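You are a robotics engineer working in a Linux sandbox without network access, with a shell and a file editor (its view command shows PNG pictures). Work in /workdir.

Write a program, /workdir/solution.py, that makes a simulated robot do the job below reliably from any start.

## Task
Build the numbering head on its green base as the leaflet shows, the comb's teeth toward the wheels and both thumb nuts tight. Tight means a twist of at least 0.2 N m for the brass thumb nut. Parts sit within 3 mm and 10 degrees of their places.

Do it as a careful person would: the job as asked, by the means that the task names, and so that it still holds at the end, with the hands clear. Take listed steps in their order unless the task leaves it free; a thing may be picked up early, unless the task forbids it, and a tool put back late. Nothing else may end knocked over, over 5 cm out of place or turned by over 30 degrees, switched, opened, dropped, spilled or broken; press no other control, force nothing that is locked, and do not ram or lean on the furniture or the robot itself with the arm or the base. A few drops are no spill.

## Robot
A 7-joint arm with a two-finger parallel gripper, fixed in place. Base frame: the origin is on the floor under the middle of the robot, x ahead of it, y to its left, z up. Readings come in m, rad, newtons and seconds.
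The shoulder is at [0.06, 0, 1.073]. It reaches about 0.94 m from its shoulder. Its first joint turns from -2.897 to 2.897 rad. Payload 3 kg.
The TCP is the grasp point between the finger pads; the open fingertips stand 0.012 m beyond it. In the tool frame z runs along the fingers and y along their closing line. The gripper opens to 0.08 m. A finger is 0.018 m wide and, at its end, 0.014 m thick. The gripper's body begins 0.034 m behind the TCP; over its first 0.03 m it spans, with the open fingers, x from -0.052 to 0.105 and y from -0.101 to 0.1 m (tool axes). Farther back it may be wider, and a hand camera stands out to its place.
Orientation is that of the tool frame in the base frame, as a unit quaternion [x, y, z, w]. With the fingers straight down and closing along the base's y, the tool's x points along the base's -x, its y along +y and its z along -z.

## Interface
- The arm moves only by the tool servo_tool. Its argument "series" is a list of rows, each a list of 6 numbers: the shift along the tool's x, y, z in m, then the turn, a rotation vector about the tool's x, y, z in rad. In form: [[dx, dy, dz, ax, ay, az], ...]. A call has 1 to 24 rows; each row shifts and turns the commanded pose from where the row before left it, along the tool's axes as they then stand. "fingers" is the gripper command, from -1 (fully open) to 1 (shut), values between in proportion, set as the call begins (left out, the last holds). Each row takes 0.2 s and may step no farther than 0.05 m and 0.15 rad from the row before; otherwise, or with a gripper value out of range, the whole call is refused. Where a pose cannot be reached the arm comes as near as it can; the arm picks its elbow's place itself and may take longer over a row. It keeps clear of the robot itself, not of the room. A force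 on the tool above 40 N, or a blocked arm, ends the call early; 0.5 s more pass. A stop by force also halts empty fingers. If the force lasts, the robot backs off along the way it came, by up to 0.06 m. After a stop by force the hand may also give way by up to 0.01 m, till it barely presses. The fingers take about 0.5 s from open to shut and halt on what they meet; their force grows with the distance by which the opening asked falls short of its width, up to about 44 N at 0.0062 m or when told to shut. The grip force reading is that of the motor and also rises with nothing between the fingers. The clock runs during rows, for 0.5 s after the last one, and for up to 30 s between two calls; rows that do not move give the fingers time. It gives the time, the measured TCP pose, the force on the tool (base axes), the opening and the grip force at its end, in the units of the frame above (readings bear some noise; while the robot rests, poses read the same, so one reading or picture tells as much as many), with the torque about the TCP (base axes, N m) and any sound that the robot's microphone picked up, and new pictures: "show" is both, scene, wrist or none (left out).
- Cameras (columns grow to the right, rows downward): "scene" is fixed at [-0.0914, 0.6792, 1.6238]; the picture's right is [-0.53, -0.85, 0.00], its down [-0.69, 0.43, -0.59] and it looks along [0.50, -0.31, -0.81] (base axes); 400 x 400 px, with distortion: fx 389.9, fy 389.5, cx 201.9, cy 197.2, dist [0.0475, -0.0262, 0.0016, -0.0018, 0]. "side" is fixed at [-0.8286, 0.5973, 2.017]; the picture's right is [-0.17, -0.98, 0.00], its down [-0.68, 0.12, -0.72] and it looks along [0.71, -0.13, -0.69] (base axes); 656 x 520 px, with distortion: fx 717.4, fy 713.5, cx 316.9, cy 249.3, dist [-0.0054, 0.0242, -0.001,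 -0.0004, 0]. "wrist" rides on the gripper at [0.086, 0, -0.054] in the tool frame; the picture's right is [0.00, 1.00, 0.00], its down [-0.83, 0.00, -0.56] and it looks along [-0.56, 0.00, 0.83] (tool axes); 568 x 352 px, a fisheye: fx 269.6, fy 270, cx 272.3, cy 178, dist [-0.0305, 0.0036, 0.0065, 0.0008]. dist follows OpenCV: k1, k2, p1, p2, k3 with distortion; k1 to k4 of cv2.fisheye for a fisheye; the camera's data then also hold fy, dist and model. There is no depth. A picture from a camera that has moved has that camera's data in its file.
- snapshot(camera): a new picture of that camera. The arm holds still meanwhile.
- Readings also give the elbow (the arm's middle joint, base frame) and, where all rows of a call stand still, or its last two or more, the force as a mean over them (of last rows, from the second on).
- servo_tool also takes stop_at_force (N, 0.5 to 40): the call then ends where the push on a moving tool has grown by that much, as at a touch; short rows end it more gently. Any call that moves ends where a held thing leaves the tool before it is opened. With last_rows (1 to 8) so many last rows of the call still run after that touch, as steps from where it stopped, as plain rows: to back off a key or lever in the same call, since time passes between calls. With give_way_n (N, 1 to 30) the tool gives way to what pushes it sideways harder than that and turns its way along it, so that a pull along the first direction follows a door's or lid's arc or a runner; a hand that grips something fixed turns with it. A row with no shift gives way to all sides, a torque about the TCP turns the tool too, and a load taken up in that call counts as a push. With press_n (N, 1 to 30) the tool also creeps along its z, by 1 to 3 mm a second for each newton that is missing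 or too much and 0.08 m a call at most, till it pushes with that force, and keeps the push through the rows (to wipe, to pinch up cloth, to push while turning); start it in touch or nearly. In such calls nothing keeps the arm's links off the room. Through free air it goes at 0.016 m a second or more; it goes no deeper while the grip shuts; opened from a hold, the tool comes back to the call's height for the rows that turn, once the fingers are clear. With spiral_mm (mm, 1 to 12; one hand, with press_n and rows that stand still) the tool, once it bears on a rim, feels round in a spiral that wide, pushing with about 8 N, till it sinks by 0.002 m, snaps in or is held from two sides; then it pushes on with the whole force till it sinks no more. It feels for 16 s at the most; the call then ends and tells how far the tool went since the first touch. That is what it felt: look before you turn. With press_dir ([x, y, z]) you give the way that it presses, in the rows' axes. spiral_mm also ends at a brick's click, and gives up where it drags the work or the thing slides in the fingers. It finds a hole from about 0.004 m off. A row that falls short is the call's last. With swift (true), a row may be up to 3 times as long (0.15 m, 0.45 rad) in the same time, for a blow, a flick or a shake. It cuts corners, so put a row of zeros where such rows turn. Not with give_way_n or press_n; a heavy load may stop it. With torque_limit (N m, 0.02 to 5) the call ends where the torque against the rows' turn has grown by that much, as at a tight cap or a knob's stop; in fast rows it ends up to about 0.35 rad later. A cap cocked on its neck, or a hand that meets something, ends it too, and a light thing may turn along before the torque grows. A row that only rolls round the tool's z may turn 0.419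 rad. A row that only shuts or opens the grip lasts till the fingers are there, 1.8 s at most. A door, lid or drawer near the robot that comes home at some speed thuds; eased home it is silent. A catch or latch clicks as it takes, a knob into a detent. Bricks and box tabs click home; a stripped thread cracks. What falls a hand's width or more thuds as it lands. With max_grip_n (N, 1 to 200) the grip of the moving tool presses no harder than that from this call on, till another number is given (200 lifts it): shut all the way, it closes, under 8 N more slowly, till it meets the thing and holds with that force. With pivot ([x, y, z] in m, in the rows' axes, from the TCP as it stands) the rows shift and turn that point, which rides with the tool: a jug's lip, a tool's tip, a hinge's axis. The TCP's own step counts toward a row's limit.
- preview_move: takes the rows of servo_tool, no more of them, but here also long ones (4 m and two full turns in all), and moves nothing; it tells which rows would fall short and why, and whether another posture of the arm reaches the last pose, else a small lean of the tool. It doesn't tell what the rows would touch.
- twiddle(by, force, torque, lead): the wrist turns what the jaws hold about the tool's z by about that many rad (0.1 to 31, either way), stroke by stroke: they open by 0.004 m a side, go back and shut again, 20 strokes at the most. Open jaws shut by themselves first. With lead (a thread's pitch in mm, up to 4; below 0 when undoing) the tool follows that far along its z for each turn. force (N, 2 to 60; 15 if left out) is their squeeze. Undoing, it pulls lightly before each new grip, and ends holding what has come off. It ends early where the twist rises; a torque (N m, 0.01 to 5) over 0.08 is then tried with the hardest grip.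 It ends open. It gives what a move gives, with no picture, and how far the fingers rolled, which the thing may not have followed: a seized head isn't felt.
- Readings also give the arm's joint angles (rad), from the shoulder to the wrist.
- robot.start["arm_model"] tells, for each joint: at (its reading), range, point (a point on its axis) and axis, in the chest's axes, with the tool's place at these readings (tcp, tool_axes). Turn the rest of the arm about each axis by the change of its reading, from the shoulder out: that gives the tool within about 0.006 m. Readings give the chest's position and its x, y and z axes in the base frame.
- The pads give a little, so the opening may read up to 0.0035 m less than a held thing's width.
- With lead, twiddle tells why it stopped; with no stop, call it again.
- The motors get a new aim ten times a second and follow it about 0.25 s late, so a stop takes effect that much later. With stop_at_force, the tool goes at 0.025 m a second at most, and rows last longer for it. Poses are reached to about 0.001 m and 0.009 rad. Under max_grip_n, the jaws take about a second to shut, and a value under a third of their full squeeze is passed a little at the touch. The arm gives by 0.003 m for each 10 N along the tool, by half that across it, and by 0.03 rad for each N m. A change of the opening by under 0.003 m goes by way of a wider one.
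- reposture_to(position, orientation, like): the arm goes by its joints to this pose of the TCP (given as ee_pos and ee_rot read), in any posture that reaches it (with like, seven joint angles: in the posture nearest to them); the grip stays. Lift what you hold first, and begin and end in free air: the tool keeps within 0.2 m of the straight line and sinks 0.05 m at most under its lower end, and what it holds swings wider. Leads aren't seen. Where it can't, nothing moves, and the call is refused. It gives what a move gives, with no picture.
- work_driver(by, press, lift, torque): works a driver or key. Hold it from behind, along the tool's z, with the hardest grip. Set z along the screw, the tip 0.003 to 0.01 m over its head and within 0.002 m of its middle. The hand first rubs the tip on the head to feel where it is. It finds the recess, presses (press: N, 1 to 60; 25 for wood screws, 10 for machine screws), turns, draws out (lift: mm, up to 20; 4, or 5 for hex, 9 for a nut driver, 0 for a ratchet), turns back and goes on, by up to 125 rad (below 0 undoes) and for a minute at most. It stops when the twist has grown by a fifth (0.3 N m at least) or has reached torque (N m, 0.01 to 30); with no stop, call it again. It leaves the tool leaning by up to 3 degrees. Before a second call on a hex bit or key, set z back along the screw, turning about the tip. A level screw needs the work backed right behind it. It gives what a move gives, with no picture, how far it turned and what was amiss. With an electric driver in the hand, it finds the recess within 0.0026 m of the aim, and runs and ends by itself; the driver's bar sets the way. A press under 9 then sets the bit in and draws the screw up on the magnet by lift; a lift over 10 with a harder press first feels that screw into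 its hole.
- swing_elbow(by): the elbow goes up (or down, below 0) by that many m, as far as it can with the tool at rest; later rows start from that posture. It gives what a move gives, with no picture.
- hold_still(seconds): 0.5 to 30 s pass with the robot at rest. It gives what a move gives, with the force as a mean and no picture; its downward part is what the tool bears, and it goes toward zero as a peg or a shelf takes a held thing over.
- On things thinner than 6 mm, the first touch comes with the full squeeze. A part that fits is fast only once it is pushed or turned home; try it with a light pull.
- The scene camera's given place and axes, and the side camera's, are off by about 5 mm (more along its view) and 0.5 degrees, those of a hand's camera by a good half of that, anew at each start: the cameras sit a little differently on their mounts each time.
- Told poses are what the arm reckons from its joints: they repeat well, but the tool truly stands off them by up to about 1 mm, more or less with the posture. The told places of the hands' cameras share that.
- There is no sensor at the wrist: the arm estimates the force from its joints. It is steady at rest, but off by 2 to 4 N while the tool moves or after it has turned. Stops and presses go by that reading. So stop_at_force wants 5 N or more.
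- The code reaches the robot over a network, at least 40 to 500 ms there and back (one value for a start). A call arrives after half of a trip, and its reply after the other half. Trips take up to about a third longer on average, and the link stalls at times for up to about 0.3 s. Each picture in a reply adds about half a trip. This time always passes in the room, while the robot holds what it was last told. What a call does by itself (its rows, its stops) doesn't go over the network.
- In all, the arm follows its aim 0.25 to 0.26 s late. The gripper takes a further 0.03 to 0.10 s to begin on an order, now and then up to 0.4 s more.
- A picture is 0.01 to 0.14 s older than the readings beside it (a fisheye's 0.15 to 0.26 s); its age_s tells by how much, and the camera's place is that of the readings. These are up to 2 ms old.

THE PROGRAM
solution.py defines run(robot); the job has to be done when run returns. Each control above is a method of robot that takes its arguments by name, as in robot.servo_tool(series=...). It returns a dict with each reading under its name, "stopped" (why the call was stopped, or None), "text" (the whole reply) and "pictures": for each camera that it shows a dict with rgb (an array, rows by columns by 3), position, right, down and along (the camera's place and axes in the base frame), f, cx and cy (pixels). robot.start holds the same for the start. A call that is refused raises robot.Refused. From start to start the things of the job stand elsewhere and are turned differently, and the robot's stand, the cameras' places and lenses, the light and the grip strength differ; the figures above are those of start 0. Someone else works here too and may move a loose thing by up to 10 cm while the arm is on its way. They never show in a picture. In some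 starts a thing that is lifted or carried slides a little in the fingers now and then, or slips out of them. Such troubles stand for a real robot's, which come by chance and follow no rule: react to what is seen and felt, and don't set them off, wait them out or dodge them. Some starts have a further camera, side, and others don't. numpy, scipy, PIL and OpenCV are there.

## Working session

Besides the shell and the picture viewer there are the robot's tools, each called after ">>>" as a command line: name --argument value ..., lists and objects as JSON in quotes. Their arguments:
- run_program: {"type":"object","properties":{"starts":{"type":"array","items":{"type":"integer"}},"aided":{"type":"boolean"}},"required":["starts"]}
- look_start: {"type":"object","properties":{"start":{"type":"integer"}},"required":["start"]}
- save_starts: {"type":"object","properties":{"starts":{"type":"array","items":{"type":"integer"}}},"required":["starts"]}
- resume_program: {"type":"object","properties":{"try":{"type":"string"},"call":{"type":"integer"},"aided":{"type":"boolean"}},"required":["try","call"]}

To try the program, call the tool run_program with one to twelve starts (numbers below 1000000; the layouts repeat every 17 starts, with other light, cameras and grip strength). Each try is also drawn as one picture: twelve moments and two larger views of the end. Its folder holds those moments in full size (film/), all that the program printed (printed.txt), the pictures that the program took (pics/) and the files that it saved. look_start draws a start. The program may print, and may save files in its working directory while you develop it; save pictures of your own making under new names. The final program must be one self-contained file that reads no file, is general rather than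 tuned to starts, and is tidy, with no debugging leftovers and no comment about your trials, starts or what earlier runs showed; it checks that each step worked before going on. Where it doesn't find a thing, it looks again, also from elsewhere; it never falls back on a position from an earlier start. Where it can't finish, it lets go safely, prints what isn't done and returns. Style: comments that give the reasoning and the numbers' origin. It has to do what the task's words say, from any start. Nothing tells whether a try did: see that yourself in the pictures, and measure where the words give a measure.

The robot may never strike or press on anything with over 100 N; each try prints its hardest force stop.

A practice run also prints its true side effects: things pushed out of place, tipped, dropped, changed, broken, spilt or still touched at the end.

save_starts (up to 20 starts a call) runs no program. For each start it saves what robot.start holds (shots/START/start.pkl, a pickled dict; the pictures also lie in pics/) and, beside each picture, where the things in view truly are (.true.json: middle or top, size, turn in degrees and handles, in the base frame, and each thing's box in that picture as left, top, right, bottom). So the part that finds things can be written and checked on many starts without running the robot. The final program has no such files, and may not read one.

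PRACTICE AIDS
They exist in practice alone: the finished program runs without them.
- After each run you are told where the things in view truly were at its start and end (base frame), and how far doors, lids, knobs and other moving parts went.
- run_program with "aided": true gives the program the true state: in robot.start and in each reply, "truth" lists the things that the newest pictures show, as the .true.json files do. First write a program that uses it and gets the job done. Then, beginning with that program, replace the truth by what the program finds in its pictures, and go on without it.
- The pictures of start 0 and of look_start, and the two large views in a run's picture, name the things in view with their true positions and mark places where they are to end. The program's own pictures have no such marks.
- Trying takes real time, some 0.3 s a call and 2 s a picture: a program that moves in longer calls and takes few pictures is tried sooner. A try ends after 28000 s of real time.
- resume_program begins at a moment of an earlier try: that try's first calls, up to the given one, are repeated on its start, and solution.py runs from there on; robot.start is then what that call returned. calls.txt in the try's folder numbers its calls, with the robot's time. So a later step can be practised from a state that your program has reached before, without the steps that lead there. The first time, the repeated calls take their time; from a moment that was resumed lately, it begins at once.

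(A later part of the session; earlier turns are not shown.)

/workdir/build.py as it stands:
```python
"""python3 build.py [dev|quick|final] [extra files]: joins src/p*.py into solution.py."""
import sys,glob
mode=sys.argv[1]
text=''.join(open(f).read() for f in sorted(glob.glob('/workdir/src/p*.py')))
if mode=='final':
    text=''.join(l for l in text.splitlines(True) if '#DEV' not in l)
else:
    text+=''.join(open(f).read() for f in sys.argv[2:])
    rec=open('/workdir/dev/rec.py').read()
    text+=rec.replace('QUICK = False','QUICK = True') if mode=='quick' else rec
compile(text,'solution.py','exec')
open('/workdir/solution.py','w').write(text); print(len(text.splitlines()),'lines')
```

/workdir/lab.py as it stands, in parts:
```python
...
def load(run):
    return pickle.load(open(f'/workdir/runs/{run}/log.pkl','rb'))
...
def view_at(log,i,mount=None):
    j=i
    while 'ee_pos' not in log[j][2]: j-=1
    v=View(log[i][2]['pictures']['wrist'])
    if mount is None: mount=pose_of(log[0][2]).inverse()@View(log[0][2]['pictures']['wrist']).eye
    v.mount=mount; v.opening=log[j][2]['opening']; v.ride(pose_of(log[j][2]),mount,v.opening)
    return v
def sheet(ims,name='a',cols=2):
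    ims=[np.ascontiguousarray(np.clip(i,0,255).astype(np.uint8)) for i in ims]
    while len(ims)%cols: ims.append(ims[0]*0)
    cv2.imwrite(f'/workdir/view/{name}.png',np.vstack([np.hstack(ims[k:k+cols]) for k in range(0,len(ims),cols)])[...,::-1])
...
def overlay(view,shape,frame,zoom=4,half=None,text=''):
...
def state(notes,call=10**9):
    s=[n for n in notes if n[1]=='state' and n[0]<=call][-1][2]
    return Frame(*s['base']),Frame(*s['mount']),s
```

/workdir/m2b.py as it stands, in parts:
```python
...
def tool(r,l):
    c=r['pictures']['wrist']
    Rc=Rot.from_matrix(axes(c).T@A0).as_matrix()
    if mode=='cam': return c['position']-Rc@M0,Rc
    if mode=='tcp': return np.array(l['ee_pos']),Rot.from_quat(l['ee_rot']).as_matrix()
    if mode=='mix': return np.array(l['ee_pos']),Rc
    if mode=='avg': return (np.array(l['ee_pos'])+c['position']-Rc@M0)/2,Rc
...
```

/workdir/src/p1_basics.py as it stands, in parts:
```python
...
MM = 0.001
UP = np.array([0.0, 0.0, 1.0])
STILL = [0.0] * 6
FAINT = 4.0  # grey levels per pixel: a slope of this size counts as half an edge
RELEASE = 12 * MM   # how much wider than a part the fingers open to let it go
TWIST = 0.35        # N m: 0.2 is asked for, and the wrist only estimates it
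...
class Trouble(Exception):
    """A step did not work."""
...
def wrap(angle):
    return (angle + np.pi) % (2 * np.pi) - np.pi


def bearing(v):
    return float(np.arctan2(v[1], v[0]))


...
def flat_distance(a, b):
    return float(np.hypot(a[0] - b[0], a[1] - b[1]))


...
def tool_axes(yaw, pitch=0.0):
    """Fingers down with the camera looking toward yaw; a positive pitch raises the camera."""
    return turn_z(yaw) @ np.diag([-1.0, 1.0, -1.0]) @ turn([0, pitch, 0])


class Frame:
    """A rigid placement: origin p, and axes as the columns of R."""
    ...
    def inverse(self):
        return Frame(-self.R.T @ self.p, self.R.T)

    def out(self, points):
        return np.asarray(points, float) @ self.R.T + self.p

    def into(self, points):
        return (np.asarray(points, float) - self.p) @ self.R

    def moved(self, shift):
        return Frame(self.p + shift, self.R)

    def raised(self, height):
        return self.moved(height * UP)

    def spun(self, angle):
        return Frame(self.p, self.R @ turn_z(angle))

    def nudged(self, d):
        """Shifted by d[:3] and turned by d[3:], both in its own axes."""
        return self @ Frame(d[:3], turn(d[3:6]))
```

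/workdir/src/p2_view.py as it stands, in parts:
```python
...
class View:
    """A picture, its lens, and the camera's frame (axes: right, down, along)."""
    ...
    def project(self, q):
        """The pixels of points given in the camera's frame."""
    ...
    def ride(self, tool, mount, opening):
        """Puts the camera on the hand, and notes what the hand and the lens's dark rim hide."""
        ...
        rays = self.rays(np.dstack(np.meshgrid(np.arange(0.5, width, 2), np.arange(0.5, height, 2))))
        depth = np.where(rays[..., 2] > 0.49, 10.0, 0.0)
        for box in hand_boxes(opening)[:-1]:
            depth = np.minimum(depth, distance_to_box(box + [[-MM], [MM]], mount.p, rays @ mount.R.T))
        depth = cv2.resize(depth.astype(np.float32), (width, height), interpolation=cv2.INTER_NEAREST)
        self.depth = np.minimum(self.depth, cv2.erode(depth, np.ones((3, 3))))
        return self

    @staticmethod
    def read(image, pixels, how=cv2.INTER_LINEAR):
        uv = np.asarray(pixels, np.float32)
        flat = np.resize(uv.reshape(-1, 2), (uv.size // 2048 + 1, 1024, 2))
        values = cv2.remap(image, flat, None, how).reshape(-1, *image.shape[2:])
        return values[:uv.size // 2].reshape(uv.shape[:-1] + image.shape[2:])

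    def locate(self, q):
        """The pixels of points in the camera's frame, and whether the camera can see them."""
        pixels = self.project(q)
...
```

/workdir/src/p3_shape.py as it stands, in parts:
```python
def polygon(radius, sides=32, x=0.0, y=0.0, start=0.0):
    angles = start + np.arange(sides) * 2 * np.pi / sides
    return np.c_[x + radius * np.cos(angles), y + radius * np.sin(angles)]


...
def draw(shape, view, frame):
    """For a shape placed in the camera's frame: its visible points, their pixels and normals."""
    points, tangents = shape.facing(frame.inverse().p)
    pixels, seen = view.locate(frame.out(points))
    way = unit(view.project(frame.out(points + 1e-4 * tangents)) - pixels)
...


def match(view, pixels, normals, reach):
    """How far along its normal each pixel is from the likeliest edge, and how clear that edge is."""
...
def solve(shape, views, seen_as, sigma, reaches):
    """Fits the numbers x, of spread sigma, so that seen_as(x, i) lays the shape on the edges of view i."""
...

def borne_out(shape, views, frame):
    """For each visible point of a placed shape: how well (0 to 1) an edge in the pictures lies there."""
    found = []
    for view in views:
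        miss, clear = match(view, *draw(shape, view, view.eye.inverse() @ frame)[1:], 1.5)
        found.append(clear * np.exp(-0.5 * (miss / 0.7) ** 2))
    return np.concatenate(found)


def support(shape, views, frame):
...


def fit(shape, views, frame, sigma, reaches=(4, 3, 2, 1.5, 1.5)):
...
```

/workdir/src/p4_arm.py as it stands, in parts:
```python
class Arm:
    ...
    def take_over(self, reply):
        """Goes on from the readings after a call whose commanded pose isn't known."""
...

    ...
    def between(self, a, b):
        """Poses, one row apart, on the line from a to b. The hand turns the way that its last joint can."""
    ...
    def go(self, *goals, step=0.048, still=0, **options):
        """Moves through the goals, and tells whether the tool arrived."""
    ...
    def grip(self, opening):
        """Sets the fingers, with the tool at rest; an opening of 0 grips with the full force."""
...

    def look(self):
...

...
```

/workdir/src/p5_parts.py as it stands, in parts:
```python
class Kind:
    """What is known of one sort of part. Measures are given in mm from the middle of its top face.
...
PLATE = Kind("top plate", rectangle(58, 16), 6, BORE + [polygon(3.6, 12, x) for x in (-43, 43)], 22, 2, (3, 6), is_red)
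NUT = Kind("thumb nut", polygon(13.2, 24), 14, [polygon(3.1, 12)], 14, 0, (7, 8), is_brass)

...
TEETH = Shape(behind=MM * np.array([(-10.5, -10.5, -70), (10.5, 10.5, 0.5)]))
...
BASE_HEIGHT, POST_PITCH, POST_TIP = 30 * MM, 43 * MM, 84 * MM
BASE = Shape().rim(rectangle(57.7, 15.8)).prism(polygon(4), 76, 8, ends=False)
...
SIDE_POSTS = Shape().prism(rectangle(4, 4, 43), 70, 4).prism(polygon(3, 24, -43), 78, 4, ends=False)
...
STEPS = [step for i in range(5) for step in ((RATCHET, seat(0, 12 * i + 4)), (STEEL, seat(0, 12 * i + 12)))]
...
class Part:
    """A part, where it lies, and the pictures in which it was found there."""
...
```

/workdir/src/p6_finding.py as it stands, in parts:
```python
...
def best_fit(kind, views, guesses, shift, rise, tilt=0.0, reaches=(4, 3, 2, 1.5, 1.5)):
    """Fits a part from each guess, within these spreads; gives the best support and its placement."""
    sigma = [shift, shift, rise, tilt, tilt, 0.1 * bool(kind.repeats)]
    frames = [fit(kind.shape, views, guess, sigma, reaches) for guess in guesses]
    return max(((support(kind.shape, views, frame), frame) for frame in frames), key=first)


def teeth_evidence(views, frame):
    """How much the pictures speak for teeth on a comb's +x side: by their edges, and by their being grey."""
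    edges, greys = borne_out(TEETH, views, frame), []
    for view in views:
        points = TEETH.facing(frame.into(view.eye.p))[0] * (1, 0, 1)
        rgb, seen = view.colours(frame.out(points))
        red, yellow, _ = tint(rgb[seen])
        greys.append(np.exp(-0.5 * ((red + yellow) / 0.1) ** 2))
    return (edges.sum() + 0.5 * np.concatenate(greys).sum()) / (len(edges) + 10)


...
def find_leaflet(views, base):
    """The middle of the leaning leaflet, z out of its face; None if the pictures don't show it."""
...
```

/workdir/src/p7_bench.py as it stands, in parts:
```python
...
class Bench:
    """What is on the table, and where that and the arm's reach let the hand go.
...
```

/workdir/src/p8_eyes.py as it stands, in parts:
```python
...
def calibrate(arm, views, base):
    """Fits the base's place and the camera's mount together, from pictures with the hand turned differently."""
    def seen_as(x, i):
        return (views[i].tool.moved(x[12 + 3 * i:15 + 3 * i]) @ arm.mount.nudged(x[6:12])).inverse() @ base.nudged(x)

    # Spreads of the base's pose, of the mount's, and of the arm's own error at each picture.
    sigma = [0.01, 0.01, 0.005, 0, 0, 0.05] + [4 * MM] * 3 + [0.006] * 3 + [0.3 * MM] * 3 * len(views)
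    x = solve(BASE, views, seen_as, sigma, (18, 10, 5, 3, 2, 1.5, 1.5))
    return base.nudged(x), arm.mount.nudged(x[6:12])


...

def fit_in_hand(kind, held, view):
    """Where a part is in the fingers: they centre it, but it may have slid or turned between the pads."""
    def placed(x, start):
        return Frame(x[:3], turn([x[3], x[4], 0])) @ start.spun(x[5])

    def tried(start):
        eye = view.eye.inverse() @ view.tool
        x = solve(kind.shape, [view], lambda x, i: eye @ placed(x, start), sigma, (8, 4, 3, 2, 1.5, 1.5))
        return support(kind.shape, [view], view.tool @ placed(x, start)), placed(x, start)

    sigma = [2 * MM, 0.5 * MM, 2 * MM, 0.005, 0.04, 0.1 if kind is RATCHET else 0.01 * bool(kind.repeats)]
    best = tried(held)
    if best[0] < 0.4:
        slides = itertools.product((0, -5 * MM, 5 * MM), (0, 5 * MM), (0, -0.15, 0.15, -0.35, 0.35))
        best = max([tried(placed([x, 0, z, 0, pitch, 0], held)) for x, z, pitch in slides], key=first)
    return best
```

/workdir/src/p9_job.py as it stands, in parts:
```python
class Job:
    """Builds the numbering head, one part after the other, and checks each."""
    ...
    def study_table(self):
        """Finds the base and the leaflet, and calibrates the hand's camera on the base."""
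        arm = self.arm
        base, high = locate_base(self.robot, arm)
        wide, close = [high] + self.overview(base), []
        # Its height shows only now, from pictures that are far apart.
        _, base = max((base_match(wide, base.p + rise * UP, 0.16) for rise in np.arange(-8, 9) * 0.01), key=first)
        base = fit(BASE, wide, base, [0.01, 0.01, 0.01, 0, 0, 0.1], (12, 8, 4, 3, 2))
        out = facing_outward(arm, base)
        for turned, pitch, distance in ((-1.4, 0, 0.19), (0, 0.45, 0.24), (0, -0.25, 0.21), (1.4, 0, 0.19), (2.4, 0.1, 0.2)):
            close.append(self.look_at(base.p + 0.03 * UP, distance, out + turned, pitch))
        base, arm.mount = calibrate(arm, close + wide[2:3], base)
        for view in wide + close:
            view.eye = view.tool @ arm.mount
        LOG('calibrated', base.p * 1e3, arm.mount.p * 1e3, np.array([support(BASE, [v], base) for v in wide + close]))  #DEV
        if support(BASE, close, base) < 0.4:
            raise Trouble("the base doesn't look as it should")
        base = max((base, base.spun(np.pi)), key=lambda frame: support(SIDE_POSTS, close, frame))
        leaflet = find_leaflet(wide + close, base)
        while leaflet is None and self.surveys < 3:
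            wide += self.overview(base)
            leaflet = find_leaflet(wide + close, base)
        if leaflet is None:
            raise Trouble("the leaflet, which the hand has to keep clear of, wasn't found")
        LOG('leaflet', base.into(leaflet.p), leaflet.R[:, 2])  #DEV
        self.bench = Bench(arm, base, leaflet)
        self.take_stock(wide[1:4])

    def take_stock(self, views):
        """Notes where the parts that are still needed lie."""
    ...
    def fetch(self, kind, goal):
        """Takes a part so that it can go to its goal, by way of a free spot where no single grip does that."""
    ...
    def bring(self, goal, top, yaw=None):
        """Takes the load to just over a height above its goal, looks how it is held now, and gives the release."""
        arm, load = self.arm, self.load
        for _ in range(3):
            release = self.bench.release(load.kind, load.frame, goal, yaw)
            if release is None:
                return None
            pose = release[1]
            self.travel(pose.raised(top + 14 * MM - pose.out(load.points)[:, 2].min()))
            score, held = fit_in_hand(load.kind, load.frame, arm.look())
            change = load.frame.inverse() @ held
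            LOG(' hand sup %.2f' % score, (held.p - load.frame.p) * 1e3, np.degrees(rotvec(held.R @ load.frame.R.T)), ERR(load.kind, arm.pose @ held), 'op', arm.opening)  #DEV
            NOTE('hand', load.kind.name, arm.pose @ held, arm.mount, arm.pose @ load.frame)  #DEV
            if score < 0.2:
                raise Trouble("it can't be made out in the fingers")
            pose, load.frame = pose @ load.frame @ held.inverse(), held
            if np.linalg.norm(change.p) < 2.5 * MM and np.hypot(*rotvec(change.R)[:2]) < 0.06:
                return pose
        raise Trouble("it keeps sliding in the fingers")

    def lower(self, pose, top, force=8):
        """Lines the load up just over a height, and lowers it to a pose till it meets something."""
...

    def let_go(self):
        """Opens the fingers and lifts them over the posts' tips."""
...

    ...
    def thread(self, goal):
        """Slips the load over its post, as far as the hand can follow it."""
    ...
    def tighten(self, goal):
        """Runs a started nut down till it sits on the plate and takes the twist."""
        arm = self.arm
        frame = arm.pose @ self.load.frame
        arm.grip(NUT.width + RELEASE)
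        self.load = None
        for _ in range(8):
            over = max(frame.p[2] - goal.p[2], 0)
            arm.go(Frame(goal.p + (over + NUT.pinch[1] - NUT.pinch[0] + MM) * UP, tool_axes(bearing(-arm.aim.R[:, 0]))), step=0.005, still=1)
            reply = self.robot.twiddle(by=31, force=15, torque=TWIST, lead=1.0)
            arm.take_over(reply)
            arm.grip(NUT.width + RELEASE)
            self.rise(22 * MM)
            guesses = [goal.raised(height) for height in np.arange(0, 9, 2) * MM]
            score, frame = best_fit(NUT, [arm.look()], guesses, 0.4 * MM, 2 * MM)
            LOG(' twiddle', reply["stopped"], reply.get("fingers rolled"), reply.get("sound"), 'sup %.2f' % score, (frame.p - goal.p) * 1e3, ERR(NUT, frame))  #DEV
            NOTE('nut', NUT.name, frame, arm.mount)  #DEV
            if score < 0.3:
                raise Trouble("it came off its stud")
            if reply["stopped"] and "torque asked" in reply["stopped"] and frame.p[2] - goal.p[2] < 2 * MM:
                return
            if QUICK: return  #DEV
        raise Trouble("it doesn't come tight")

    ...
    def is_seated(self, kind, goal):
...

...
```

```bash
cd /workdir; python3 - <<'E'
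p=open('src/p2_view.py').read()
p=p.replace('''    @staticmethod
    def read(''','''    def hide_behind(self, points):
        """Notes that a thing with these corners is in the way."""
        q = self.eye.into(points)
        hull = cv2.convexHull(np.int32(np.round(self.project(q))))
        covered = cv2.dilate(cv2.fillConvexPoly(np.zeros(self.depth.shape, np.uint8), hull, 1), np.ones((7, 7))) > 0
        self.depth[covered] = np.minimum(self.depth[covered], np.linalg.norm(q, axis=1).min())

    @staticmethod
    def read(''')
open('src/p2_view.py','w').write(p)
E
cat > e12.py <<'E'
exec(open('/workdir/lab.py').read())
KINDS={k.name:k for k,_ in STEPS}
log,notes=load(sys.argv[1]); B,M,s=state(notes); ims=[]
for n in notes:
    if n[1] not in('hand','seat'): continue
    v=view_at(log,n[0],M); k=KINDS[n[2]]; done=16-state(notes,n[0])[2]['steps']
    v.hide_behind(Frame(*n[3]).out(k.body))
    for kk,pl in STEPS[:done]: v.hide_behind((B@pl).out(kk.body))
    f=fit(BASE,[v],B,[.0012,.0012,.0005,0,0,0],(4,3,2,1.5))
    print(n[0],n[1],k.name,'%.2f %d'%(support(BASE,[v],f),len(draw(BASE,v,v.eye.inverse()@f)[0])),B.into(f.p)*1e3)
    if n[1]=='hand' and done in (0,9,11,12,13,14) and n[0] not in (162,167,172,177): ims.append(overlay(v,BASE,f,2,130))
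sheet(ims,cols=3)
E
python3 e12.py 011_start3 | grep hand
```

```text
25 hand black ratchet 0.83 220 [ 0.18 -0.02  0.12]
37 hand steel wheel 0.83 203 [ 0.   -0.17  0.1 ]
49 hand black ratchet 0.80 182 [ 0.07 -0.25  0.05]
61 hand steel wheel 0.80 180 [ 0.18 -0.09  0.12]
73 hand black ratchet 0.79 167 [ 0.17 -0.01  0.14]
85 hand steel wheel 0.78 167 [0.19 0.03 0.14]
97 hand black ratchet 0.81 153 [ 0.27 -0.08  0.06]
109 hand steel wheel 0.73 149 [-0.26 -0.08  0.21]
121 hand black ratchet 0.76 137 [0.03 0.06 0.07]
133 hand steel wheel 0.74 112 [ 0.12 -0.03  0.16]
145 hand brass wheel 0.71 112 [ 0.03 -0.38  0.24]
157 hand sleeve 0.77 91 [-0.04 -0.16  0.05]
162 hand sleeve 0.76 91 [ 0.13 -0.17  0.04]
167 hand sleeve 0.80 83 [0.02 0.01 0.09]
172 hand sleeve 0.83 83 [-0.18  0.15  0.07]
177 hand sleeve 0.83 83 [ 0.21 -0.26  0.09]
190 hand comb 0.86 95 [0.47 0.05 0.04]
203 hand top plate 0.82 57 [0.18 0.01 0.16]
216 hand thumb nut 0.73 79 [ 0.29 -0.61  0.04]
247 hand thumb nut 0.00 0 [0. 0. 0.]
259 hand thumb nut 0.44 70 [-0.75  0.11  0.13]
```

View /workdir/view/a.png

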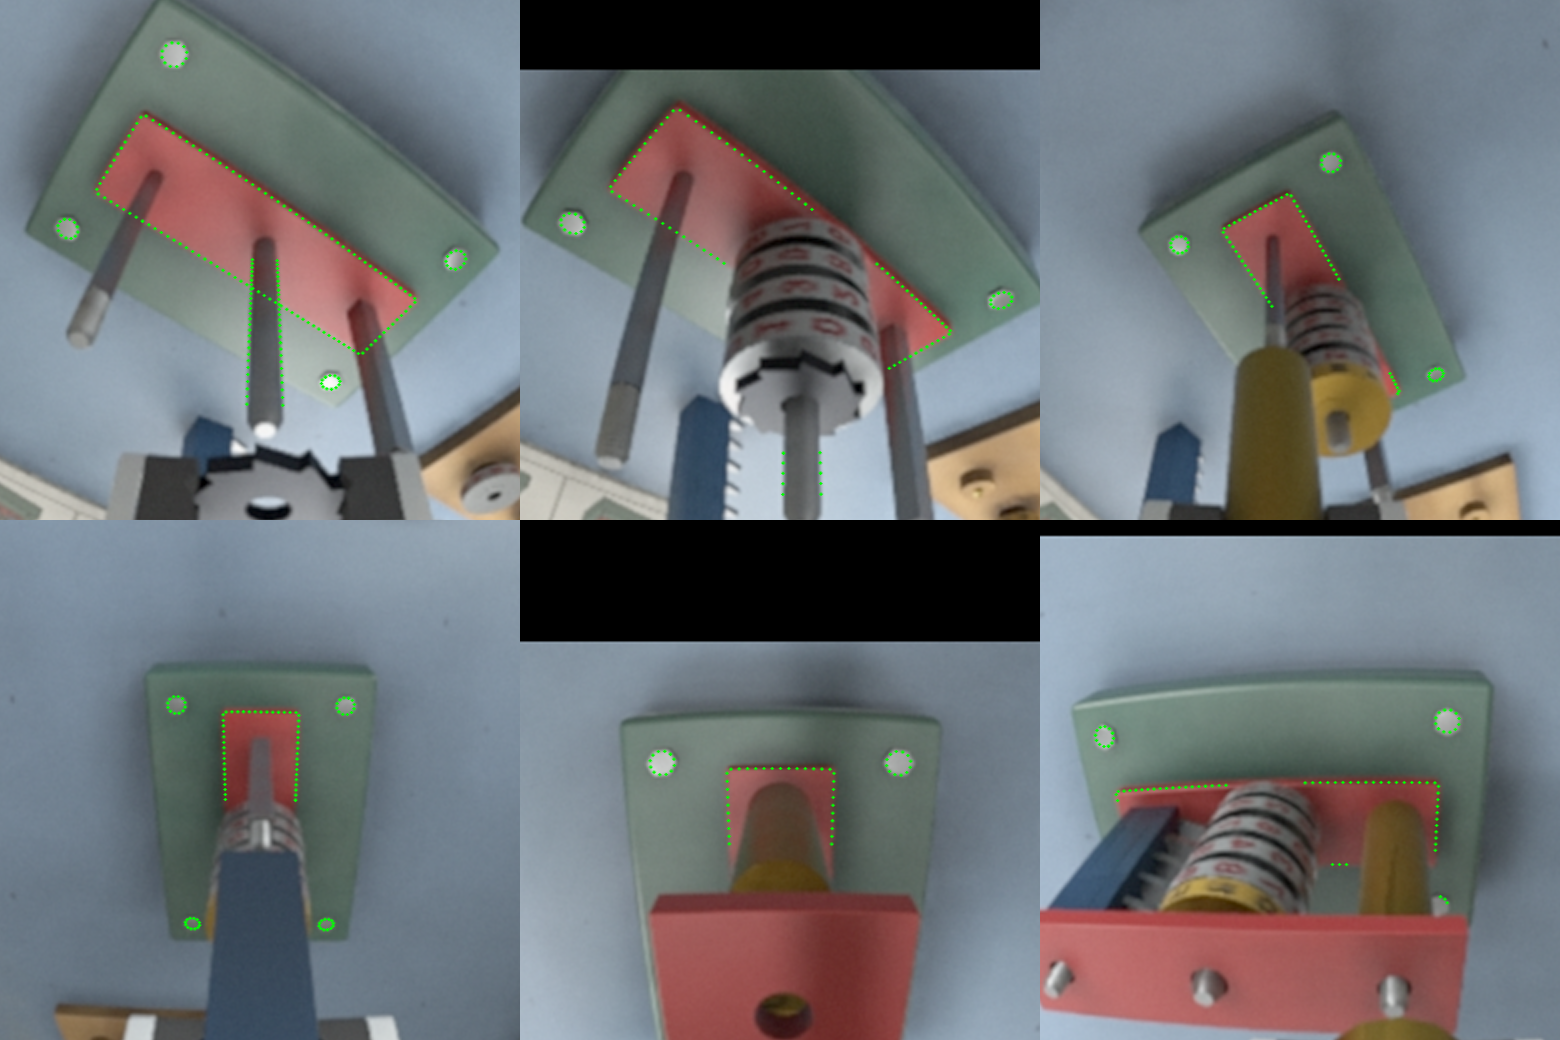

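```bash
cd /workdir; python3 - <<'E'
import re
def sub(f,a,b,n=1):
    p=open(f).read(); assert p.count(a)>=1,(f,a); open(f,'w').write(p.replace(a,b))
p=open('src/p3_shape.py').read()
p=p[:p.index('def borne_out')]+'''def borne_out(shape, view, frame):
    """For each visible point of a placed shape: how well (0 to 1) an edge in the picture lies there."""
    miss, clear = match(view, *draw(shape, view, view.eye.inverse() @ frame)[1:], 1.5)
    return clear * np.exp(-0.5 * (miss / 0.7) ** 2)


def support(shape, views, frames):
    """The share of a shape's visible edges that the pictures bear out, with one placement for each."""
    found = np.concatenate([borne_out(shape, view, frame) for view, frame in zip(views, frames)])
    return float(found.sum() / max(len(found), 30))


def fit(shape, views, frame, sigma, reaches=(4, 3, 2, 1.5, 1.5)):
    """Fits a shape's pose from a guess with this spread, and gives its support and the pose."""
    def placed(x, i):
        return frame.nudged(x).moved(x[6 + 3 * i:9 + 3 * i])

    slack = [ARM_ERROR * (len(views) > 1)] * 3 * len(views)
    x = solve(shape, views, lambda x, i: views[i].eye.inverse() @ placed(x, i), list(sigma) + slack, reaches)
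    return support(shape, views, [placed(x, i) for i in range(len(views))]), frame.nudged(x)
'''
open('src/p3_shape.py','w').write(p)
sub('src/p1_basics.py','RELEASE =','ARM_ERROR = 0.5 * MM    # the spread of the tool\'s true place about the told one, from posture to posture\nRELEASE =')
sub('src/p6_finding.py','''    frames = [fit(kind.shape, views, guess, sigma, reaches) for guess in guesses]
    return max(((support(kind.shape, views, frame), frame) for frame in frames), key=first)
''','''    return max((fit(kind.shape, views, guess, sigma, reaches) for guess in guesses), key=first)
''')
sub('src/p6_finding.py','edges, greys = borne_out(TEETH, views, frame), []','edges, greys = np.concatenate([borne_out(TEETH, view, frame) for view in views]), []')
sub('src/p8_eyes.py','[0.006] * 3 + [0.3 * MM] * 3 * len(views)','[0.007] * 3 + [ARM_ERROR] * 3 * len(views)')
sub('src/p8_eyes.py','(18, 10, 5, 3, 2, 1.5, 1.5))\n    return base.nudged(x), arm.mount.nudged(x[6:12])','''(18, 10, 5, 4, 3, 2, 1.5, 1.5))
    arm.mount = arm.mount.nudged(x[6:12])
    for i, view in enumerate(views):
        view.eye = view.tool.moved(x[12 + 3 * i:15 + 3 * i]) @ arm.mount
    return base.nudged(x)''')
sub('src/p8_eyes.py','''        return support(kind.shape, [view], view.tool @ placed(x, start)), placed(x, start)''','''        return support(kind.shape, [view], [view.tool @ placed(x, start)]), placed(x, start)''')
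sub('src/p8_eyes.py','''def fit_in_hand(''','''def arm_error(view, bench, others):
    """How far the base seems to be from its known place, as seen from the arm's present posture."""
    for part in bench.built + others:
        view.hide_behind(part.points)
    score, frame = fit(BASE, [view], bench.base, [2 * ARM_ERROR, 2 * ARM_ERROR, ARM_ERROR, 0, 0, 0], (4, 3, 2, 1.5))
    LOG('  base sup %.2f' % score, bench.base.into(frame.p) * 1e3)  #DEV
    return frame.p - bench.base.p if score > 0.35 else np.zeros(3)


def fit_in_hand(''')
f='src/p9_job.py'
sub(f,"base = fit(BASE, wide, base,","_, base = fit(BASE, wide, base,")
sub(f,'''        base, arm.mount = calibrate(arm, close + wide[2:3], base)
        for view in wide + close:
            view.eye = view.tool @ arm.mount
''','''        base = calibrate(arm, wide + close, base)
''')
sub(f,"support(BASE, [v], base)","support(BASE, [v], [base])")
sub(f,"support(BASE, close, base) < 0.4","support(BASE, close, [base] * len(close)) < 0.4")
sub(f,"support(SIDE_POSTS, close, frame))","support(SIDE_POSTS, close, [frame] * len(close)))")
sub(f,'''            score, held = fit_in_hand(load.kind, load.frame, arm.look())
''','''            view = arm.look()
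            score, held = fit_in_hand(load.kind, load.frame, view)
''')
sub(f,'''                return pose
        raise Trouble("it keeps''','''                return pose.moved(arm_error(view, self.bench, [Part(load.kind, arm.pose @ held)]))
        raise Trouble("it keeps''')
sub(f,'''frame.p[2] - goal.p[2] < 2 * MM''','''frame.p[2] - goal.p[2] < 3 * MM''')
sub('src/p5_parts.py','NUT = Kind("thumb nut", polygon(13.2, 24)','NUT = Kind("thumb nut", polygon(13, 24)')
E
cat > dev/resume.py <<'E'


def restore(robot, run, call):
    """A Job as it stood at the start of the step that holds this call of an earlier try."""
    log, notes = _pickle.load(open(f'/workdir/runs/{run}/log.pkl', 'rb'))
    s = [n for n in notes if n[1] == 'state' and n[0] <= call][-1][2]
    live, robot.start = robot.start, log[0][2]
    job = Job(robot)
    robot.log[0] = log[0]
    arm = job.arm
    arm.mount = Frame(*s['mount'])
    arm.take_over(live if 'ee_pos' in live else [r for _, _, r in log[:call + 1] if 'ee_pos' in r][-1])
    b = job.bench = Bench.__new__(Bench)
    b.arm, b.base, b.fixed, b.raised = arm, Frame(*s['base']), s['fixed'], s['raised']
    b.table = b.base.p[2] - BASE_HEIGHT
    kinds = {k.name: k for k, _ in STEPS}
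    idx = [i for i, c in enumerate(log) if c[0] == 'snapshot'][1:4]
    job.views = [View(log[i][2]['pictures']['wrist']).ride(Frame(log[i-1][2]['ee_pos'], Rotation.from_quat(log[i-1][2]['ee_rot']).as_matrix()), arm.mount, 0.08) for i in idx]
    b.loose = [Part(kinds[n], Frame(*f), job.views) for n, f in s['loose']]
    job.steps = STEPS[16 - s['steps']:]
    b.built = [Part(k, b.base @ p) for k, p in STEPS[:16 - s['steps']]]
    return job
E
cat > dev/t4.py <<'E'


def run(robot):
    job = restore(robot, '011_start3', 150)
    arm, B = job.arm, job.bench.base
    tip = B.p[2] + POST_TIP
    for kind, place in STEPS[11:13]:
        goal = B @ place
        job.fetch(kind, goal)
        load = job.load
        for nudge in [(0, 0, 0), (1.0, 0, 0), (0, 1.0, 0), (-0.8, -0.8, 0), (0, 0, 0)]:
            pose = job.bring(goal, tip).moved(MM * np.array(nudge))
            short = pose.raised(30 * MM)
            arrived = job.lower(short, tip)
            depth = tip - arm.pose.out(load.points)[:, 2].min()
            LOG('TEST', kind.name, nudge, arrived, 'depth %.1f' % (depth * 1e3), B.into(arm.pose.p) * 1e3, arm.now['wrist_force'], arm.now['t'])
            if not arrived:
                r = robot.servo_tool(series=[STILL] * 2, press_n=8, spiral_mm=2, press_dir=(arm.pose.R.T @ -UP).tolist())
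                arm.take_over(r)
                LOG('   spiral', r['t'], 'depth %.1f' % ((tip - arm.pose.out(load.points)[:, 2].min()) * 1e3), B.into(arm.pose.p) * 1e3, r['wrist_force'], r['stopped'], r['text'].split('chest axes')[1][60:])
            arm.go(arm.aim.raised(tip + 10 * MM - arm.pose.out(load.points)[:, 2].min()), step=0.008)
        job.thread(goal); job.let_go(); job.is_seated(kind, goal); job.bench.built.append(Part(kind, goal))
E
python3 build.py dev dev/resume.py dev/t4.py; cat > e13.py <<'E'
exec(open('/workdir/lab.py').read())
class Rb: pass
LOG=print
for run in ['010_start27','010_start1']:
    log,notes=load(run); B,M,s=state(notes)
    idx=[i for i,c in enumerate(log) if c[0]=='snapshot'][:9]
    V=[view_at(log,i) for i in idx]; rb=Rb(); rb.start=log[0][2]; job=Job(rb); t0=time.time()
    b=calibrate(job.arm,V,B.moved([.002,-.003,.003])); print(b.p*1e3,job.arm.mount.p*1e3,np.array([support(BASE,[v],[b]) for v in V]),time.time()-t0)
    job.bench=Bench(job.arm,b,find_leaflet(V,b)); t0=time.time()
    job.take_stock([view_at(log,i,job.arm.mount) for i in idx[1:4]]); print(time.time()-t0)
E
python3 e13.py
```

```text
1345 lines
[365.6  393.26 769.89] [ 85.62   2.77 -50.34] [0.72 0.75 0.75 0.61 0.7  0.82 0.79 0.8  0.69] 0.5194001197814941
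  found black ratchet [-0.4  -0.38 -0.38 -0.37 -0.37]
  found steel wheel [-0.72 -0.69 -0.69 -0.66 -0.63]
  found brass wheel [-0.64 -0.31 -0.3  -0.3  -0.3  -0.29]
  found sleeve [-0.88 -0.33]
  found comb [-0.62]
  found top plate [-0.63 -0.35 -0.33]
  found thumb nut [-0.78 -0.77]
3.9983081817626953
[331.54 571.52 769.7 ] [ 87.32  -3.75 -53.26] [0.76 0.77 0.75 0.64 0.72 0.82 0.79 0.84 0.73] 0.45539212226867676
  found black ratchet [-0.42 -0.41 -0.4  -0.4  -0.39]
  found steel wheel [-0.73 -0.72 -0.68 -0.6  -0.56]
  found brass wheel [-0.6 -0.3]
  found sleeve [-0.88]
  found comb [-0.74]
  found top plate [-0.67 -0.38 -0.35]
  found thumb nut [-0.71 -0.63 -0.28]
3.8594470024108887
```

>>> resume_program --try "011_start3" --call 150 --aided true

```text
start 3: the program ran to its end; ended at 402 s after 78 calls; force stops 0; side effects: none; picture: runs/012_start3/film.png
truly, at the start (base frame, m): black ratchet middle [0.491, 0.319, 0.763], turned -45.0 degrees; steel number wheel middle [0.192, 0.772, 0.765], turned -51.0 degrees; black ratchet middle [0.536, 0.274, 0.763], turned -32.0 degrees; steel number wheel middle [0.236, 0.717, 0.765], turned 21.0 degrees; black ratchet middle [0.582, 0.229, 0.763], turned -19.0 degrees; steel number wheel middle [0.28, 0.662, 0.765], turned 93.0 degrees; black ratchet middle [0.536, 0.364, 0.763], turned -6.0 degrees; steel number wheel middle [0.247, 0.815, 0.765], turned 165.0 degrees; black ratchet middle [0.582, 0.319, 0.763], turned 7.0 degrees; steel number wheel middle [0.334, 0.706, 0.765], turned -123.0 degrees; brass letter wheel middle [0.291, 0.761, 0.765], turned -51.0 degrees; blue pawl comb middle [0.48, 0.657, 0.775], turned 142.0 degrees; brass sleeve middle [0.113, 0.714, 0.775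], turned -13.0 degrees; red top plate middle [0.653, 0.401, 0.759], turned -29.0 degrees; brass thumb nut middle [0.528, 0.158, 0.747], turned -17.0 degrees; brass thumb nut middle [0.818, 0.392, 0.747], turned -128.0 degrees
truly, at the end (base frame, m): black ratchet middle [0.437, 0.536, 0.772], turned 14.0 degrees; steel number wheel middle [0.437, 0.535, 0.814], turned -36.0 degrees; black ratchet middle [0.437, 0.536, 0.784], turned 19.0 degrees; steel number wheel middle [0.438, 0.536, 0.79], turned 21.0 degrees; black ratchet middle [0.437, 0.536, 0.796], turned 49.0 degrees; steel number wheel middle [0.437, 0.536, 0.778], turned 92.0 degrees; black ratchet middle [0.437, 0.536, 0.808], turned 49.0 degrees; steel number wheel middle [0.437, 0.536, 0.826], turned 180.0 degrees; black ratchet middle [0.437, 0.535, 0.82], turned 55.0 degrees; steel number wheel middle [0.437, 0.535, 0.802], turned -123.0 degrees; brass letter wheel middle [0.437, 0.536, 0.833], turned -36.0 degrees; blue pawl comb middle [0.411, 0.563, 0.805], turned -45.0 degrees; brass sleeve middle [0.468, 0.506, 0.805], turned 8.0 degrees; red top plate middle [0.653, 0.401, 0.759], turned -29.0 degrees; brass thumb nut middle [0.528, 0.158, 0.747], turned -17.0 degrees; brass thumb nut middle [0.818, 0.392, 0.747], turned -128.0 degrees
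```

```bash
cd /workdir; grep -v "short stopped" runs/012_start3/dev.txt | cut -c1-330
```

```text
 hover sleeve sup 0.87 [0.25 0.03 0.96] err [-0.1 -0.5  1.8] tilt 0
 pick sleeve yaw -0.71 lean 0.00 spare 74 open 0.04
 hand sup 0.85 [ 0.15  0.07 -0.12] [0.02 0.24 0.  ] err [ 0.5 -0.3  1.6] tilt 0 op 0.0192
  base sup 0.77 [ 0.02 -0.11  0.04]
TEST sleeve (0, 0, 0) False depth 13.1 [-43.    -0.3  130.28] [0.8, -0.2, -2.5] 260.1
   spiral 269.9 depth 81.9 [-43.07   0.62  61.58] [0.6, 0.8, -3.5] stopped in row 2: it sank and bears again, or is held from two sides; the commanded pose is now the measured one 
stopped in row 2: it sank and bears again, or is held from two sides; the commanded pose is now the measured one
 hand sup 0.71 [ 0.78  0.02 -0.25] [-0.04  0.31  0.  ] err [ 0.1 -0.7  2. ] tilt 0 op 0.0184
  base sup 0.81 [-0.06  0.04  0.08]
TEST sleeve (1.0, 0, 0) False depth 12.3 [-43.    -1.01 130.88] [0.1, -1.9, 0.6] 278.2
   spiral 286.7 depth 82.0 [-43.    -0.44  61.18] [1.5, -0.4, -0.7] stopped in row 2: it sank and bears again, or is held from two sides; the commanded pose is now the measured one d in row 2: it sank and bears again, or is held from two sides; the commanded pose is now the measured one
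 hand sup 0.73 [ 0.06 -0.   -0.12] [-0.02  0.23 -0.  ] err [ 0.4 -0.4  2.1] tilt 0 op 0.0184
  base sup 0.85 [0.15 0.08 0.06]
TEST sleeve (0, 1.0, 0) False depth -1.6 [-41.09  -1.08 144.68] [-0.3, 0.2, 0.6] 294.3
   spiral 304.0 depth 78.5 [-42.64  -0.09  64.68] [-0.7, -0.7, 0.1] None 
 hand sup 0.71 [-0.26 -0.03  0.05] [0.04 0.11 0.  ] err [ 0.5 -0.2  1.4] tilt 0 op 0.0184
  base sup 0.81 [0.09 0.04 0.08]
TEST sleeve (-0.8, -0.8, 0) True depth 53.9 [-42.58   0.97  89.18] [1.5, 1.5, -1.3] 313.3
 hand sup 0.72 [ 0.16  0.03 -0.08] [0.01 0.01 0.  ] err [ 0.8 -0.4  1.7] tilt 0 op 0.0184
  base sup 0.80 [-0.07 -0.25  0.06]
TEST sleeve (0, 0, 0) True depth 53.9 [-43.14  -0.73  89.18] [-0.5, 0.7, -0.8] 321.8
 hand sup 0.72 [-0.2  -0.03  0.1 ] [ 0.  0. -0.] err [ 0.6 -0.5  1.9] tilt 0 op 0.0184
  base sup 0.81 [ 0.1  -0.23  0.08]
 thread True depth 81.9 drop 0 F [-1.3, -0.2, 1.6] yaw 0.42
 seat sup 0.67 [0.31 0.14 1.12] err [-0.1  0.7  0.7] tilt 0 t 334.7
 hover comb sup 0.89 [-0.1  -0.14  0.28] err [0.3 0.3 1.2] tilt 0 dyaw 0
  teeth margin 0.58
 pick comb yaw 0.70 lean 0.00 spare 10 open 0.04
 hand sup 0.65 [-0.59  0.04  0.14] [0.09 0.61 0.04] err [0.5 0.1 0.8] tilt 0 dyaw 0 op 0.02
  base sup 0.86 [ 0.27  0.25 -0.05]
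TEST comb (0, 0, 0) True depth 53.5 [43.62  0.6  93.78] [0.3, 0.1, -0.7] 354.7
 hand sup 0.70 [-0.04  0.06  0.07] [ 0.08 -0.09  0.02] err [ 0.4 -0.7  0.7] tilt 1 dyaw 0 op 0.02
  base sup 0.85 [ 0.69  0.28 -0.09]
TEST comb (1.0, 0, 0) True depth 53.8 [42.84 -0.18 93.58] [0.0, -1.0, -0.5] 363.2
 hand sup 0.67 [-0.06  0.03  0.03] [0.11 0.06 0.  ] err [ 0.3 -0.7  0.2] tilt 0 dyaw 0 op 0.02
  base sup 0.86 [ 0.92  0.07 -0.07]
TEST comb (0, 1.0, 0) True depth 53.5 [43.62 -0.25 93.88] [0.4, -2.4, -0.8] 371.7
 hand sup 0.68 [-0.38  0.03  0.1 ] [0.09 0.15 0.01] err [ 0.1 -0.7  0.8] tilt 1 dyaw 0 op 0.02
  base sup 0.86 [ 0.9  -0.03 -0.05]
TEST comb (-0.8, -0.8, 0) True depth 53.0 [43.62  0.88 94.48] [2.7, -0.4, 1.7] 380.1
 hand sup 0.70 [ 0.1   0.06 -0.03] [ 0.08 -0.14 -0.01] err [1.2 0.2 0.5] tilt 1 dyaw 0 op 0.02
  base sup 0.86 [ 0.63 -0.39 -0.05]
TEST comb (0, 0, 0) True depth 53.7 [43.55 -0.32 93.68] [-1.2, -1.5, -0.3] 388.6
 hand sup 0.66 [ 0.04  0.03 -0.01] [ 0.08 -0.04 -0.01] err [ 0.2 -0.9  0.7] tilt 1 dyaw 0 op 0.02
  base sup 0.86 [ 0.51  0.12 -0.05]
 thread True depth 82.6 drop -0 F [-0.5, -2.6, 0.0] yaw -2.60
 seat sup 0.53 [0.28 0.19 1.04] err [ 0.3 -0.6  0.7] tilt 0 dyaw -0 t 401.9
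END t 401.9 cpu 3
```

```bash
cd /workdir; cat > dev/t5.py <<'E'


def run(robot):
    job = restore(robot, '011_start3', 234)
    arm, B = job.arm, job.bench.base
    goal = B @ STEPS[14][1]
    def nut():
        r = robot.snapshot(camera='wrist')
        t = min((t for t in r['truth'] if 'nut' in t['name']), key=lambda t: flat_distance(t['centre'], goal.p))
        return t['centre'][2], t['yaw'], t['tilt']
    def back(yaw=None):
        R = tool_axes(bearing(-arm.aim.R[:, 0]) if yaw is None else yaw)
        p = Frame(goal.p + 2.5 * MM * UP, R)
        arm.go(*arm.between(arm.aim, p), still=1)
    def probe(tag):
        # grip, then turn in small steps and read the twist at rest
        back(bearing(goal.p - arm.shoulder) + 0.8); arm.go(arm.aim.spun(0.1), step=0.01)
        arm.grip(0); y0 = bearing(arm.pose.R[:, 0]); out = []
        for i in range(7):
            r = robot.servo_tool(series=[[0, 0, 0, 0, 0, 0.03]] + [STILL] * 2); arm.take_over(r)
            out.append((round(-wrap(bearing(arm.pose.R[:, 0]) - y0), 3), r['torque'][2], nut()[1]))
            if i and out[-1][1] - out[0][1] > 0.5: break
        LOG('probe', tag, out); arm.grip(NUT.width + RELEASE)
    LOG('start', nut())
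    for tq in (0.12, 0.2, 0.35, 0.35, 'p', 0.5, 0.7, 1.0, 1.5):
        if tq == 'p':
            probe('after .35'); continue
        back()
        r = robot.twiddle(by=12, force=15, torque=tq, lead=1.0); arm.take_over(r)
        LOG(tq, r['t'], r['stopped'], r['fingers rolled'], r['strokes'], r.get('sound'), 'z %.1f' % (B.into(arm.pose.p)[2] * 1e3), nut())
        arm.grip(NUT.width + RELEASE)
E
python3 build.py dev dev/resume.py dev/t5.py
```

```text
1354 lines
```

>>> resume_program --try "011_start3" --call 234 --aided true

```text
start 3: the program ran to its end; ended at 797 s after 51 calls; force stops 1, the hardest at 40 N; side effects: none; picture: runs/013_start3/film.png
truly, at the start (base frame, m): black ratchet middle [0.491, 0.319, 0.763], turned -45.0 degrees; steel number wheel middle [0.192, 0.772, 0.765], turned -51.0 degrees; black ratchet middle [0.536, 0.274, 0.763], turned -32.0 degrees; steel number wheel middle [0.236, 0.717, 0.765], turned 21.0 degrees; black ratchet middle [0.582, 0.229, 0.763], turned -19.0 degrees; steel number wheel middle [0.28, 0.662, 0.765], turned 93.0 degrees; black ratchet middle [0.536, 0.364, 0.763], turned -6.0 degrees; steel number wheel middle [0.247, 0.815, 0.765], turned 165.0 degrees; black ratchet middle [0.582, 0.319, 0.763], turned 7.0 degrees; steel number wheel middle [0.334, 0.706, 0.765], turned -123.0 degrees; brass letter wheel middle [0.291, 0.761, 0.765], turned -51.0 degrees; blue pawl comb middle [0.48, 0.657, 0.775], turned 142.0 degrees; brass sleeve middle [0.113, 0.714, 0.775], turned -13.0 degrees; red top plate middle [0.653, 0.401, 0.759], turned -29.0 degrees; brass thumb nut middle [0.528, 0.158, 0.747], turned -17.0 degrees; brass thumb nut middle [0.818, 0.392, 0.747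], turned -128.0 degrees
truly, at the end (base frame, m): steel number wheel middle [0.439, 0.531, 0.814], turned -39.0 degrees; steel number wheel middle [0.44, 0.531, 0.79], turned 17.0 degrees; steel number wheel middle [0.44, 0.531, 0.778], turned 89.0 degrees; steel number wheel middle [0.44, 0.531, 0.826], turned 176.0 degrees; steel number wheel middle [0.439, 0.531, 0.802], turned -127.0 degrees; brass letter wheel middle [0.439, 0.531, 0.833], turned -39.0 degrees; blue pawl comb middle [0.416, 0.559, 0.805], turned -49.0 degrees; brass sleeve middle [0.468, 0.499, 0.805], turned 8.0 degrees; red top plate middle [0.44, 0.531, 0.843], turned 131.0 degrees; brass thumb nut middle [0.468, 0.499, 0.853], turned 167.0 degrees; brass thumb nut middle [0.818, 0.392, 0.747], turned -128.0 degrees; numbering head base middle [0.44, 0.531, 0.797], turned -48.0 degrees; wooden plate rest middle [0.653, 0.401, 0.748], turned -29.0 degrees; ratchet peg board middle [0.559, 0.296, 0.752], turned -45.0 degrees; leaflet middle [0.717, 0.701, 0.873], turned -45.0 degrees; wheel peg board middle [0.263, 0.739, 0.752], turned -51.0 degrees
```

```bash
cd /workdir; grep -v "short stopped" runs/013_start3/dev.txt | cut -c1-330
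```

```text
start (0.853, 179.0, 0)
0.12 531.0 the twist at the wrist rose to the torque asked for 0.017 2 None z 92.9 (0.853, 179.0, 0)
0.2 578.9 the twist at the wrist rose to the torque asked for 6.353 6 None z 93.1 (0.853, 175.0, 0)
0.35 627.8 None 12.008 5 None z 97.1 (0.853, 171.0, 0)
0.35 686.0 None 12.008 5 None z 93.8 (0.853, 169.0, 0)
probe after .35 [(0.023, 0.33, 168.0), (0.057, 0.28, 168.0), (0.085, 0.25, 168.0), (0.115, -0.07, 168.0), (0.147, -0.09, 168.0), (0.18, 0.16, 168.0), (0.21, 0.08, 167.0)]
0.5 726.7 the force on the tool passed its limit at 40 N (the readings are from after the stop); the commanded pose is now the measured one 3.002 4 None z 93.7 (0.853, 168.0, 0)
0.7 752.1 it turns too hard, or the strokes slip, at about 0.29 N m 1.047 3 None z 94.6 (0.853, 166.0, 0)
1.0 770.2 it turns too hard, or the strokes slip, at about 0.27 N m 1.1 3 None z 93.7 (0.853, 167.0, 0)
1.5 795.5 it turns too hard, or the strokes slip, at about 0.34 N m 1.1 3 None z 94.0 (0.853, 167.0, 0)
END t 797.4 cpu 1
```

```bash
cd /workdir; cat > dev/t6.py <<'E'


def run(robot):
    job = restore(robot, '011_start3', 234)
    arm, B = job.arm, job.bench.base
    goal = B @ STEPS[14][1]
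    def nut():
        r = robot.snapshot(camera='wrist')
        t = min((t for t in r['truth'] if 'nut' in t['name']), key=lambda t: flat_distance(t['centre'], goal.p))
        return t['yaw'], [(t['yaw'], t['centre']) for t in r['truth'] if 'top plate' in t['name']]
    def roll(n, d):
        out = []
        for i in range(n):
            r = robot.servo_tool(series=[[0, 0, 0, 0, 0, d]] + [STILL] * 2); arm.take_over(r)
            out.append((r['torque'][2], r['opening'] * 1e3, -wrap(bearing(arm.pose.R[:, 0]) - y0), np.hypot(*r['wrist_force'][:2]), B.into(arm.pose.p)[2] * 1e3))
        return np.array(out).T
    arm.go(*arm.between(arm.aim, Frame(goal.p + 2 * MM * UP, tool_axes(bearing(goal.p - arm.shoulder) + 2.0))), still=1)
    y0 = bearing(arm.pose.R[:, 0])
    LOG('free', roll(10, 0.04)[0], nut())
    for n, d in ((3, 0.04), (3, 0.04), (16, 0.04), (3, 0.04), (2, 0.1), (16, 0.04), (-8, -0.04)):
        before = arm.now['torque'][2]
        arm.grip(0); y0 = bearing(arm.pose.R[:, 0]); g = arm.now['grip_force'], arm.now['torque'][2]
        out = roll(abs(n), d); arm.grip(NUT.width + RELEASE)
        LOG('stroke', n, d, 'before', before, 'grip', g, 'after', arm.now['torque'][2], nut()); LOG(out)
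E
python3 build.py dev dev/resume.py dev/t6.py; python3 - <<'E'
exec(open('/workdir/lab.py').read())
log,notes=load('011_start3'); print(sorted(set(r['grip_force'] for n,k,r in log if k.get('fingers')==1)))
E
```

```text
1347 lines
[22.7, 22.8, 22.9, 23.0, 23.1, 23.2, 23.3, 23.4, 23.5]
```

>>> resume_program --try "011_start3" --call 234 --aided true

```text
start 3: the program ran to its end; ended at 617 s after 85 calls; force stops 0; side effects: none; picture: runs/014_start3/film.png
truly, at the start (base frame, m): black ratchet middle [0.491, 0.319, 0.763], turned -45.0 degrees; steel number wheel middle [0.192, 0.772, 0.765], turned -51.0 degrees; black ratchet middle [0.536, 0.274, 0.763], turned -32.0 degrees; steel number wheel middle [0.236, 0.717, 0.765], turned 21.0 degrees; black ratchet middle [0.582, 0.229, 0.763], turned -19.0 degrees; steel number wheel middle [0.28, 0.662, 0.765], turned 93.0 degrees; black ratchet middle [0.536, 0.364, 0.763], turned -6.0 degrees; steel number wheel middle [0.247, 0.815, 0.765], turned 165.0 degrees; black ratchet middle [0.582, 0.319, 0.763], turned 7.0 degrees; steel number wheel middle [0.334, 0.706, 0.765], turned -123.0 degrees; brass letter wheel middle [0.291, 0.761, 0.765], turned -51.0 degrees; blue pawl comb middle [0.48, 0.657, 0.775], turned 142.0 degrees; brass sleeve middle [0.113, 0.714, 0.775], turned -13.0 degrees; red top plate middle [0.653, 0.401, 0.759], turned -29.0 degrees; brass thumb nut middle [0.528, 0.158, 0.747], turned -17.0 degrees; brass thumb nut middle [0.818, 0.392, 0.747], turned -128.0 degrees
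truly, at the end (base frame, m): steel number wheel middle [0.437, 0.535, 0.814], turned -36.0 degrees; steel number wheel middle [0.438, 0.535, 0.79], turned 20.0 degrees; steel number wheel middle [0.437, 0.536, 0.778], turned 92.0 degrees; steel number wheel middle [0.437, 0.536, 0.826], turned 179.0 degrees; steel number wheel middle [0.437, 0.535, 0.802], turned -124.0 degrees; brass letter wheel middle [0.437, 0.535, 0.833], turned -37.0 degrees; blue pawl comb middle [0.412, 0.562, 0.805], turned -46.0 degrees; brass sleeve middle [0.468, 0.505, 0.805], turned 12.0 degrees; red top plate middle [0.437, 0.536, 0.843], turned 134.0 degrees; brass thumb nut middle [0.467, 0.505, 0.853], turned 167.0 degrees; brass thumb nut middle [0.818, 0.392, 0.747], turned -128.0 degrees; numbering head base middle [0.437, 0.536, 0.797], turned -45.0 degrees; wooden plate rest middle [0.653, 0.401, 0.748], turned -29.0 degrees; ratchet peg board middle [0.559, 0.296, 0.752], turned -45.0 degrees; leaflet middle [0.717, 0.701, 0.873], turned -45.0 degrees; wheel peg board middle [0.263, 0.739, 0.752], turned -51.0 degrees
```

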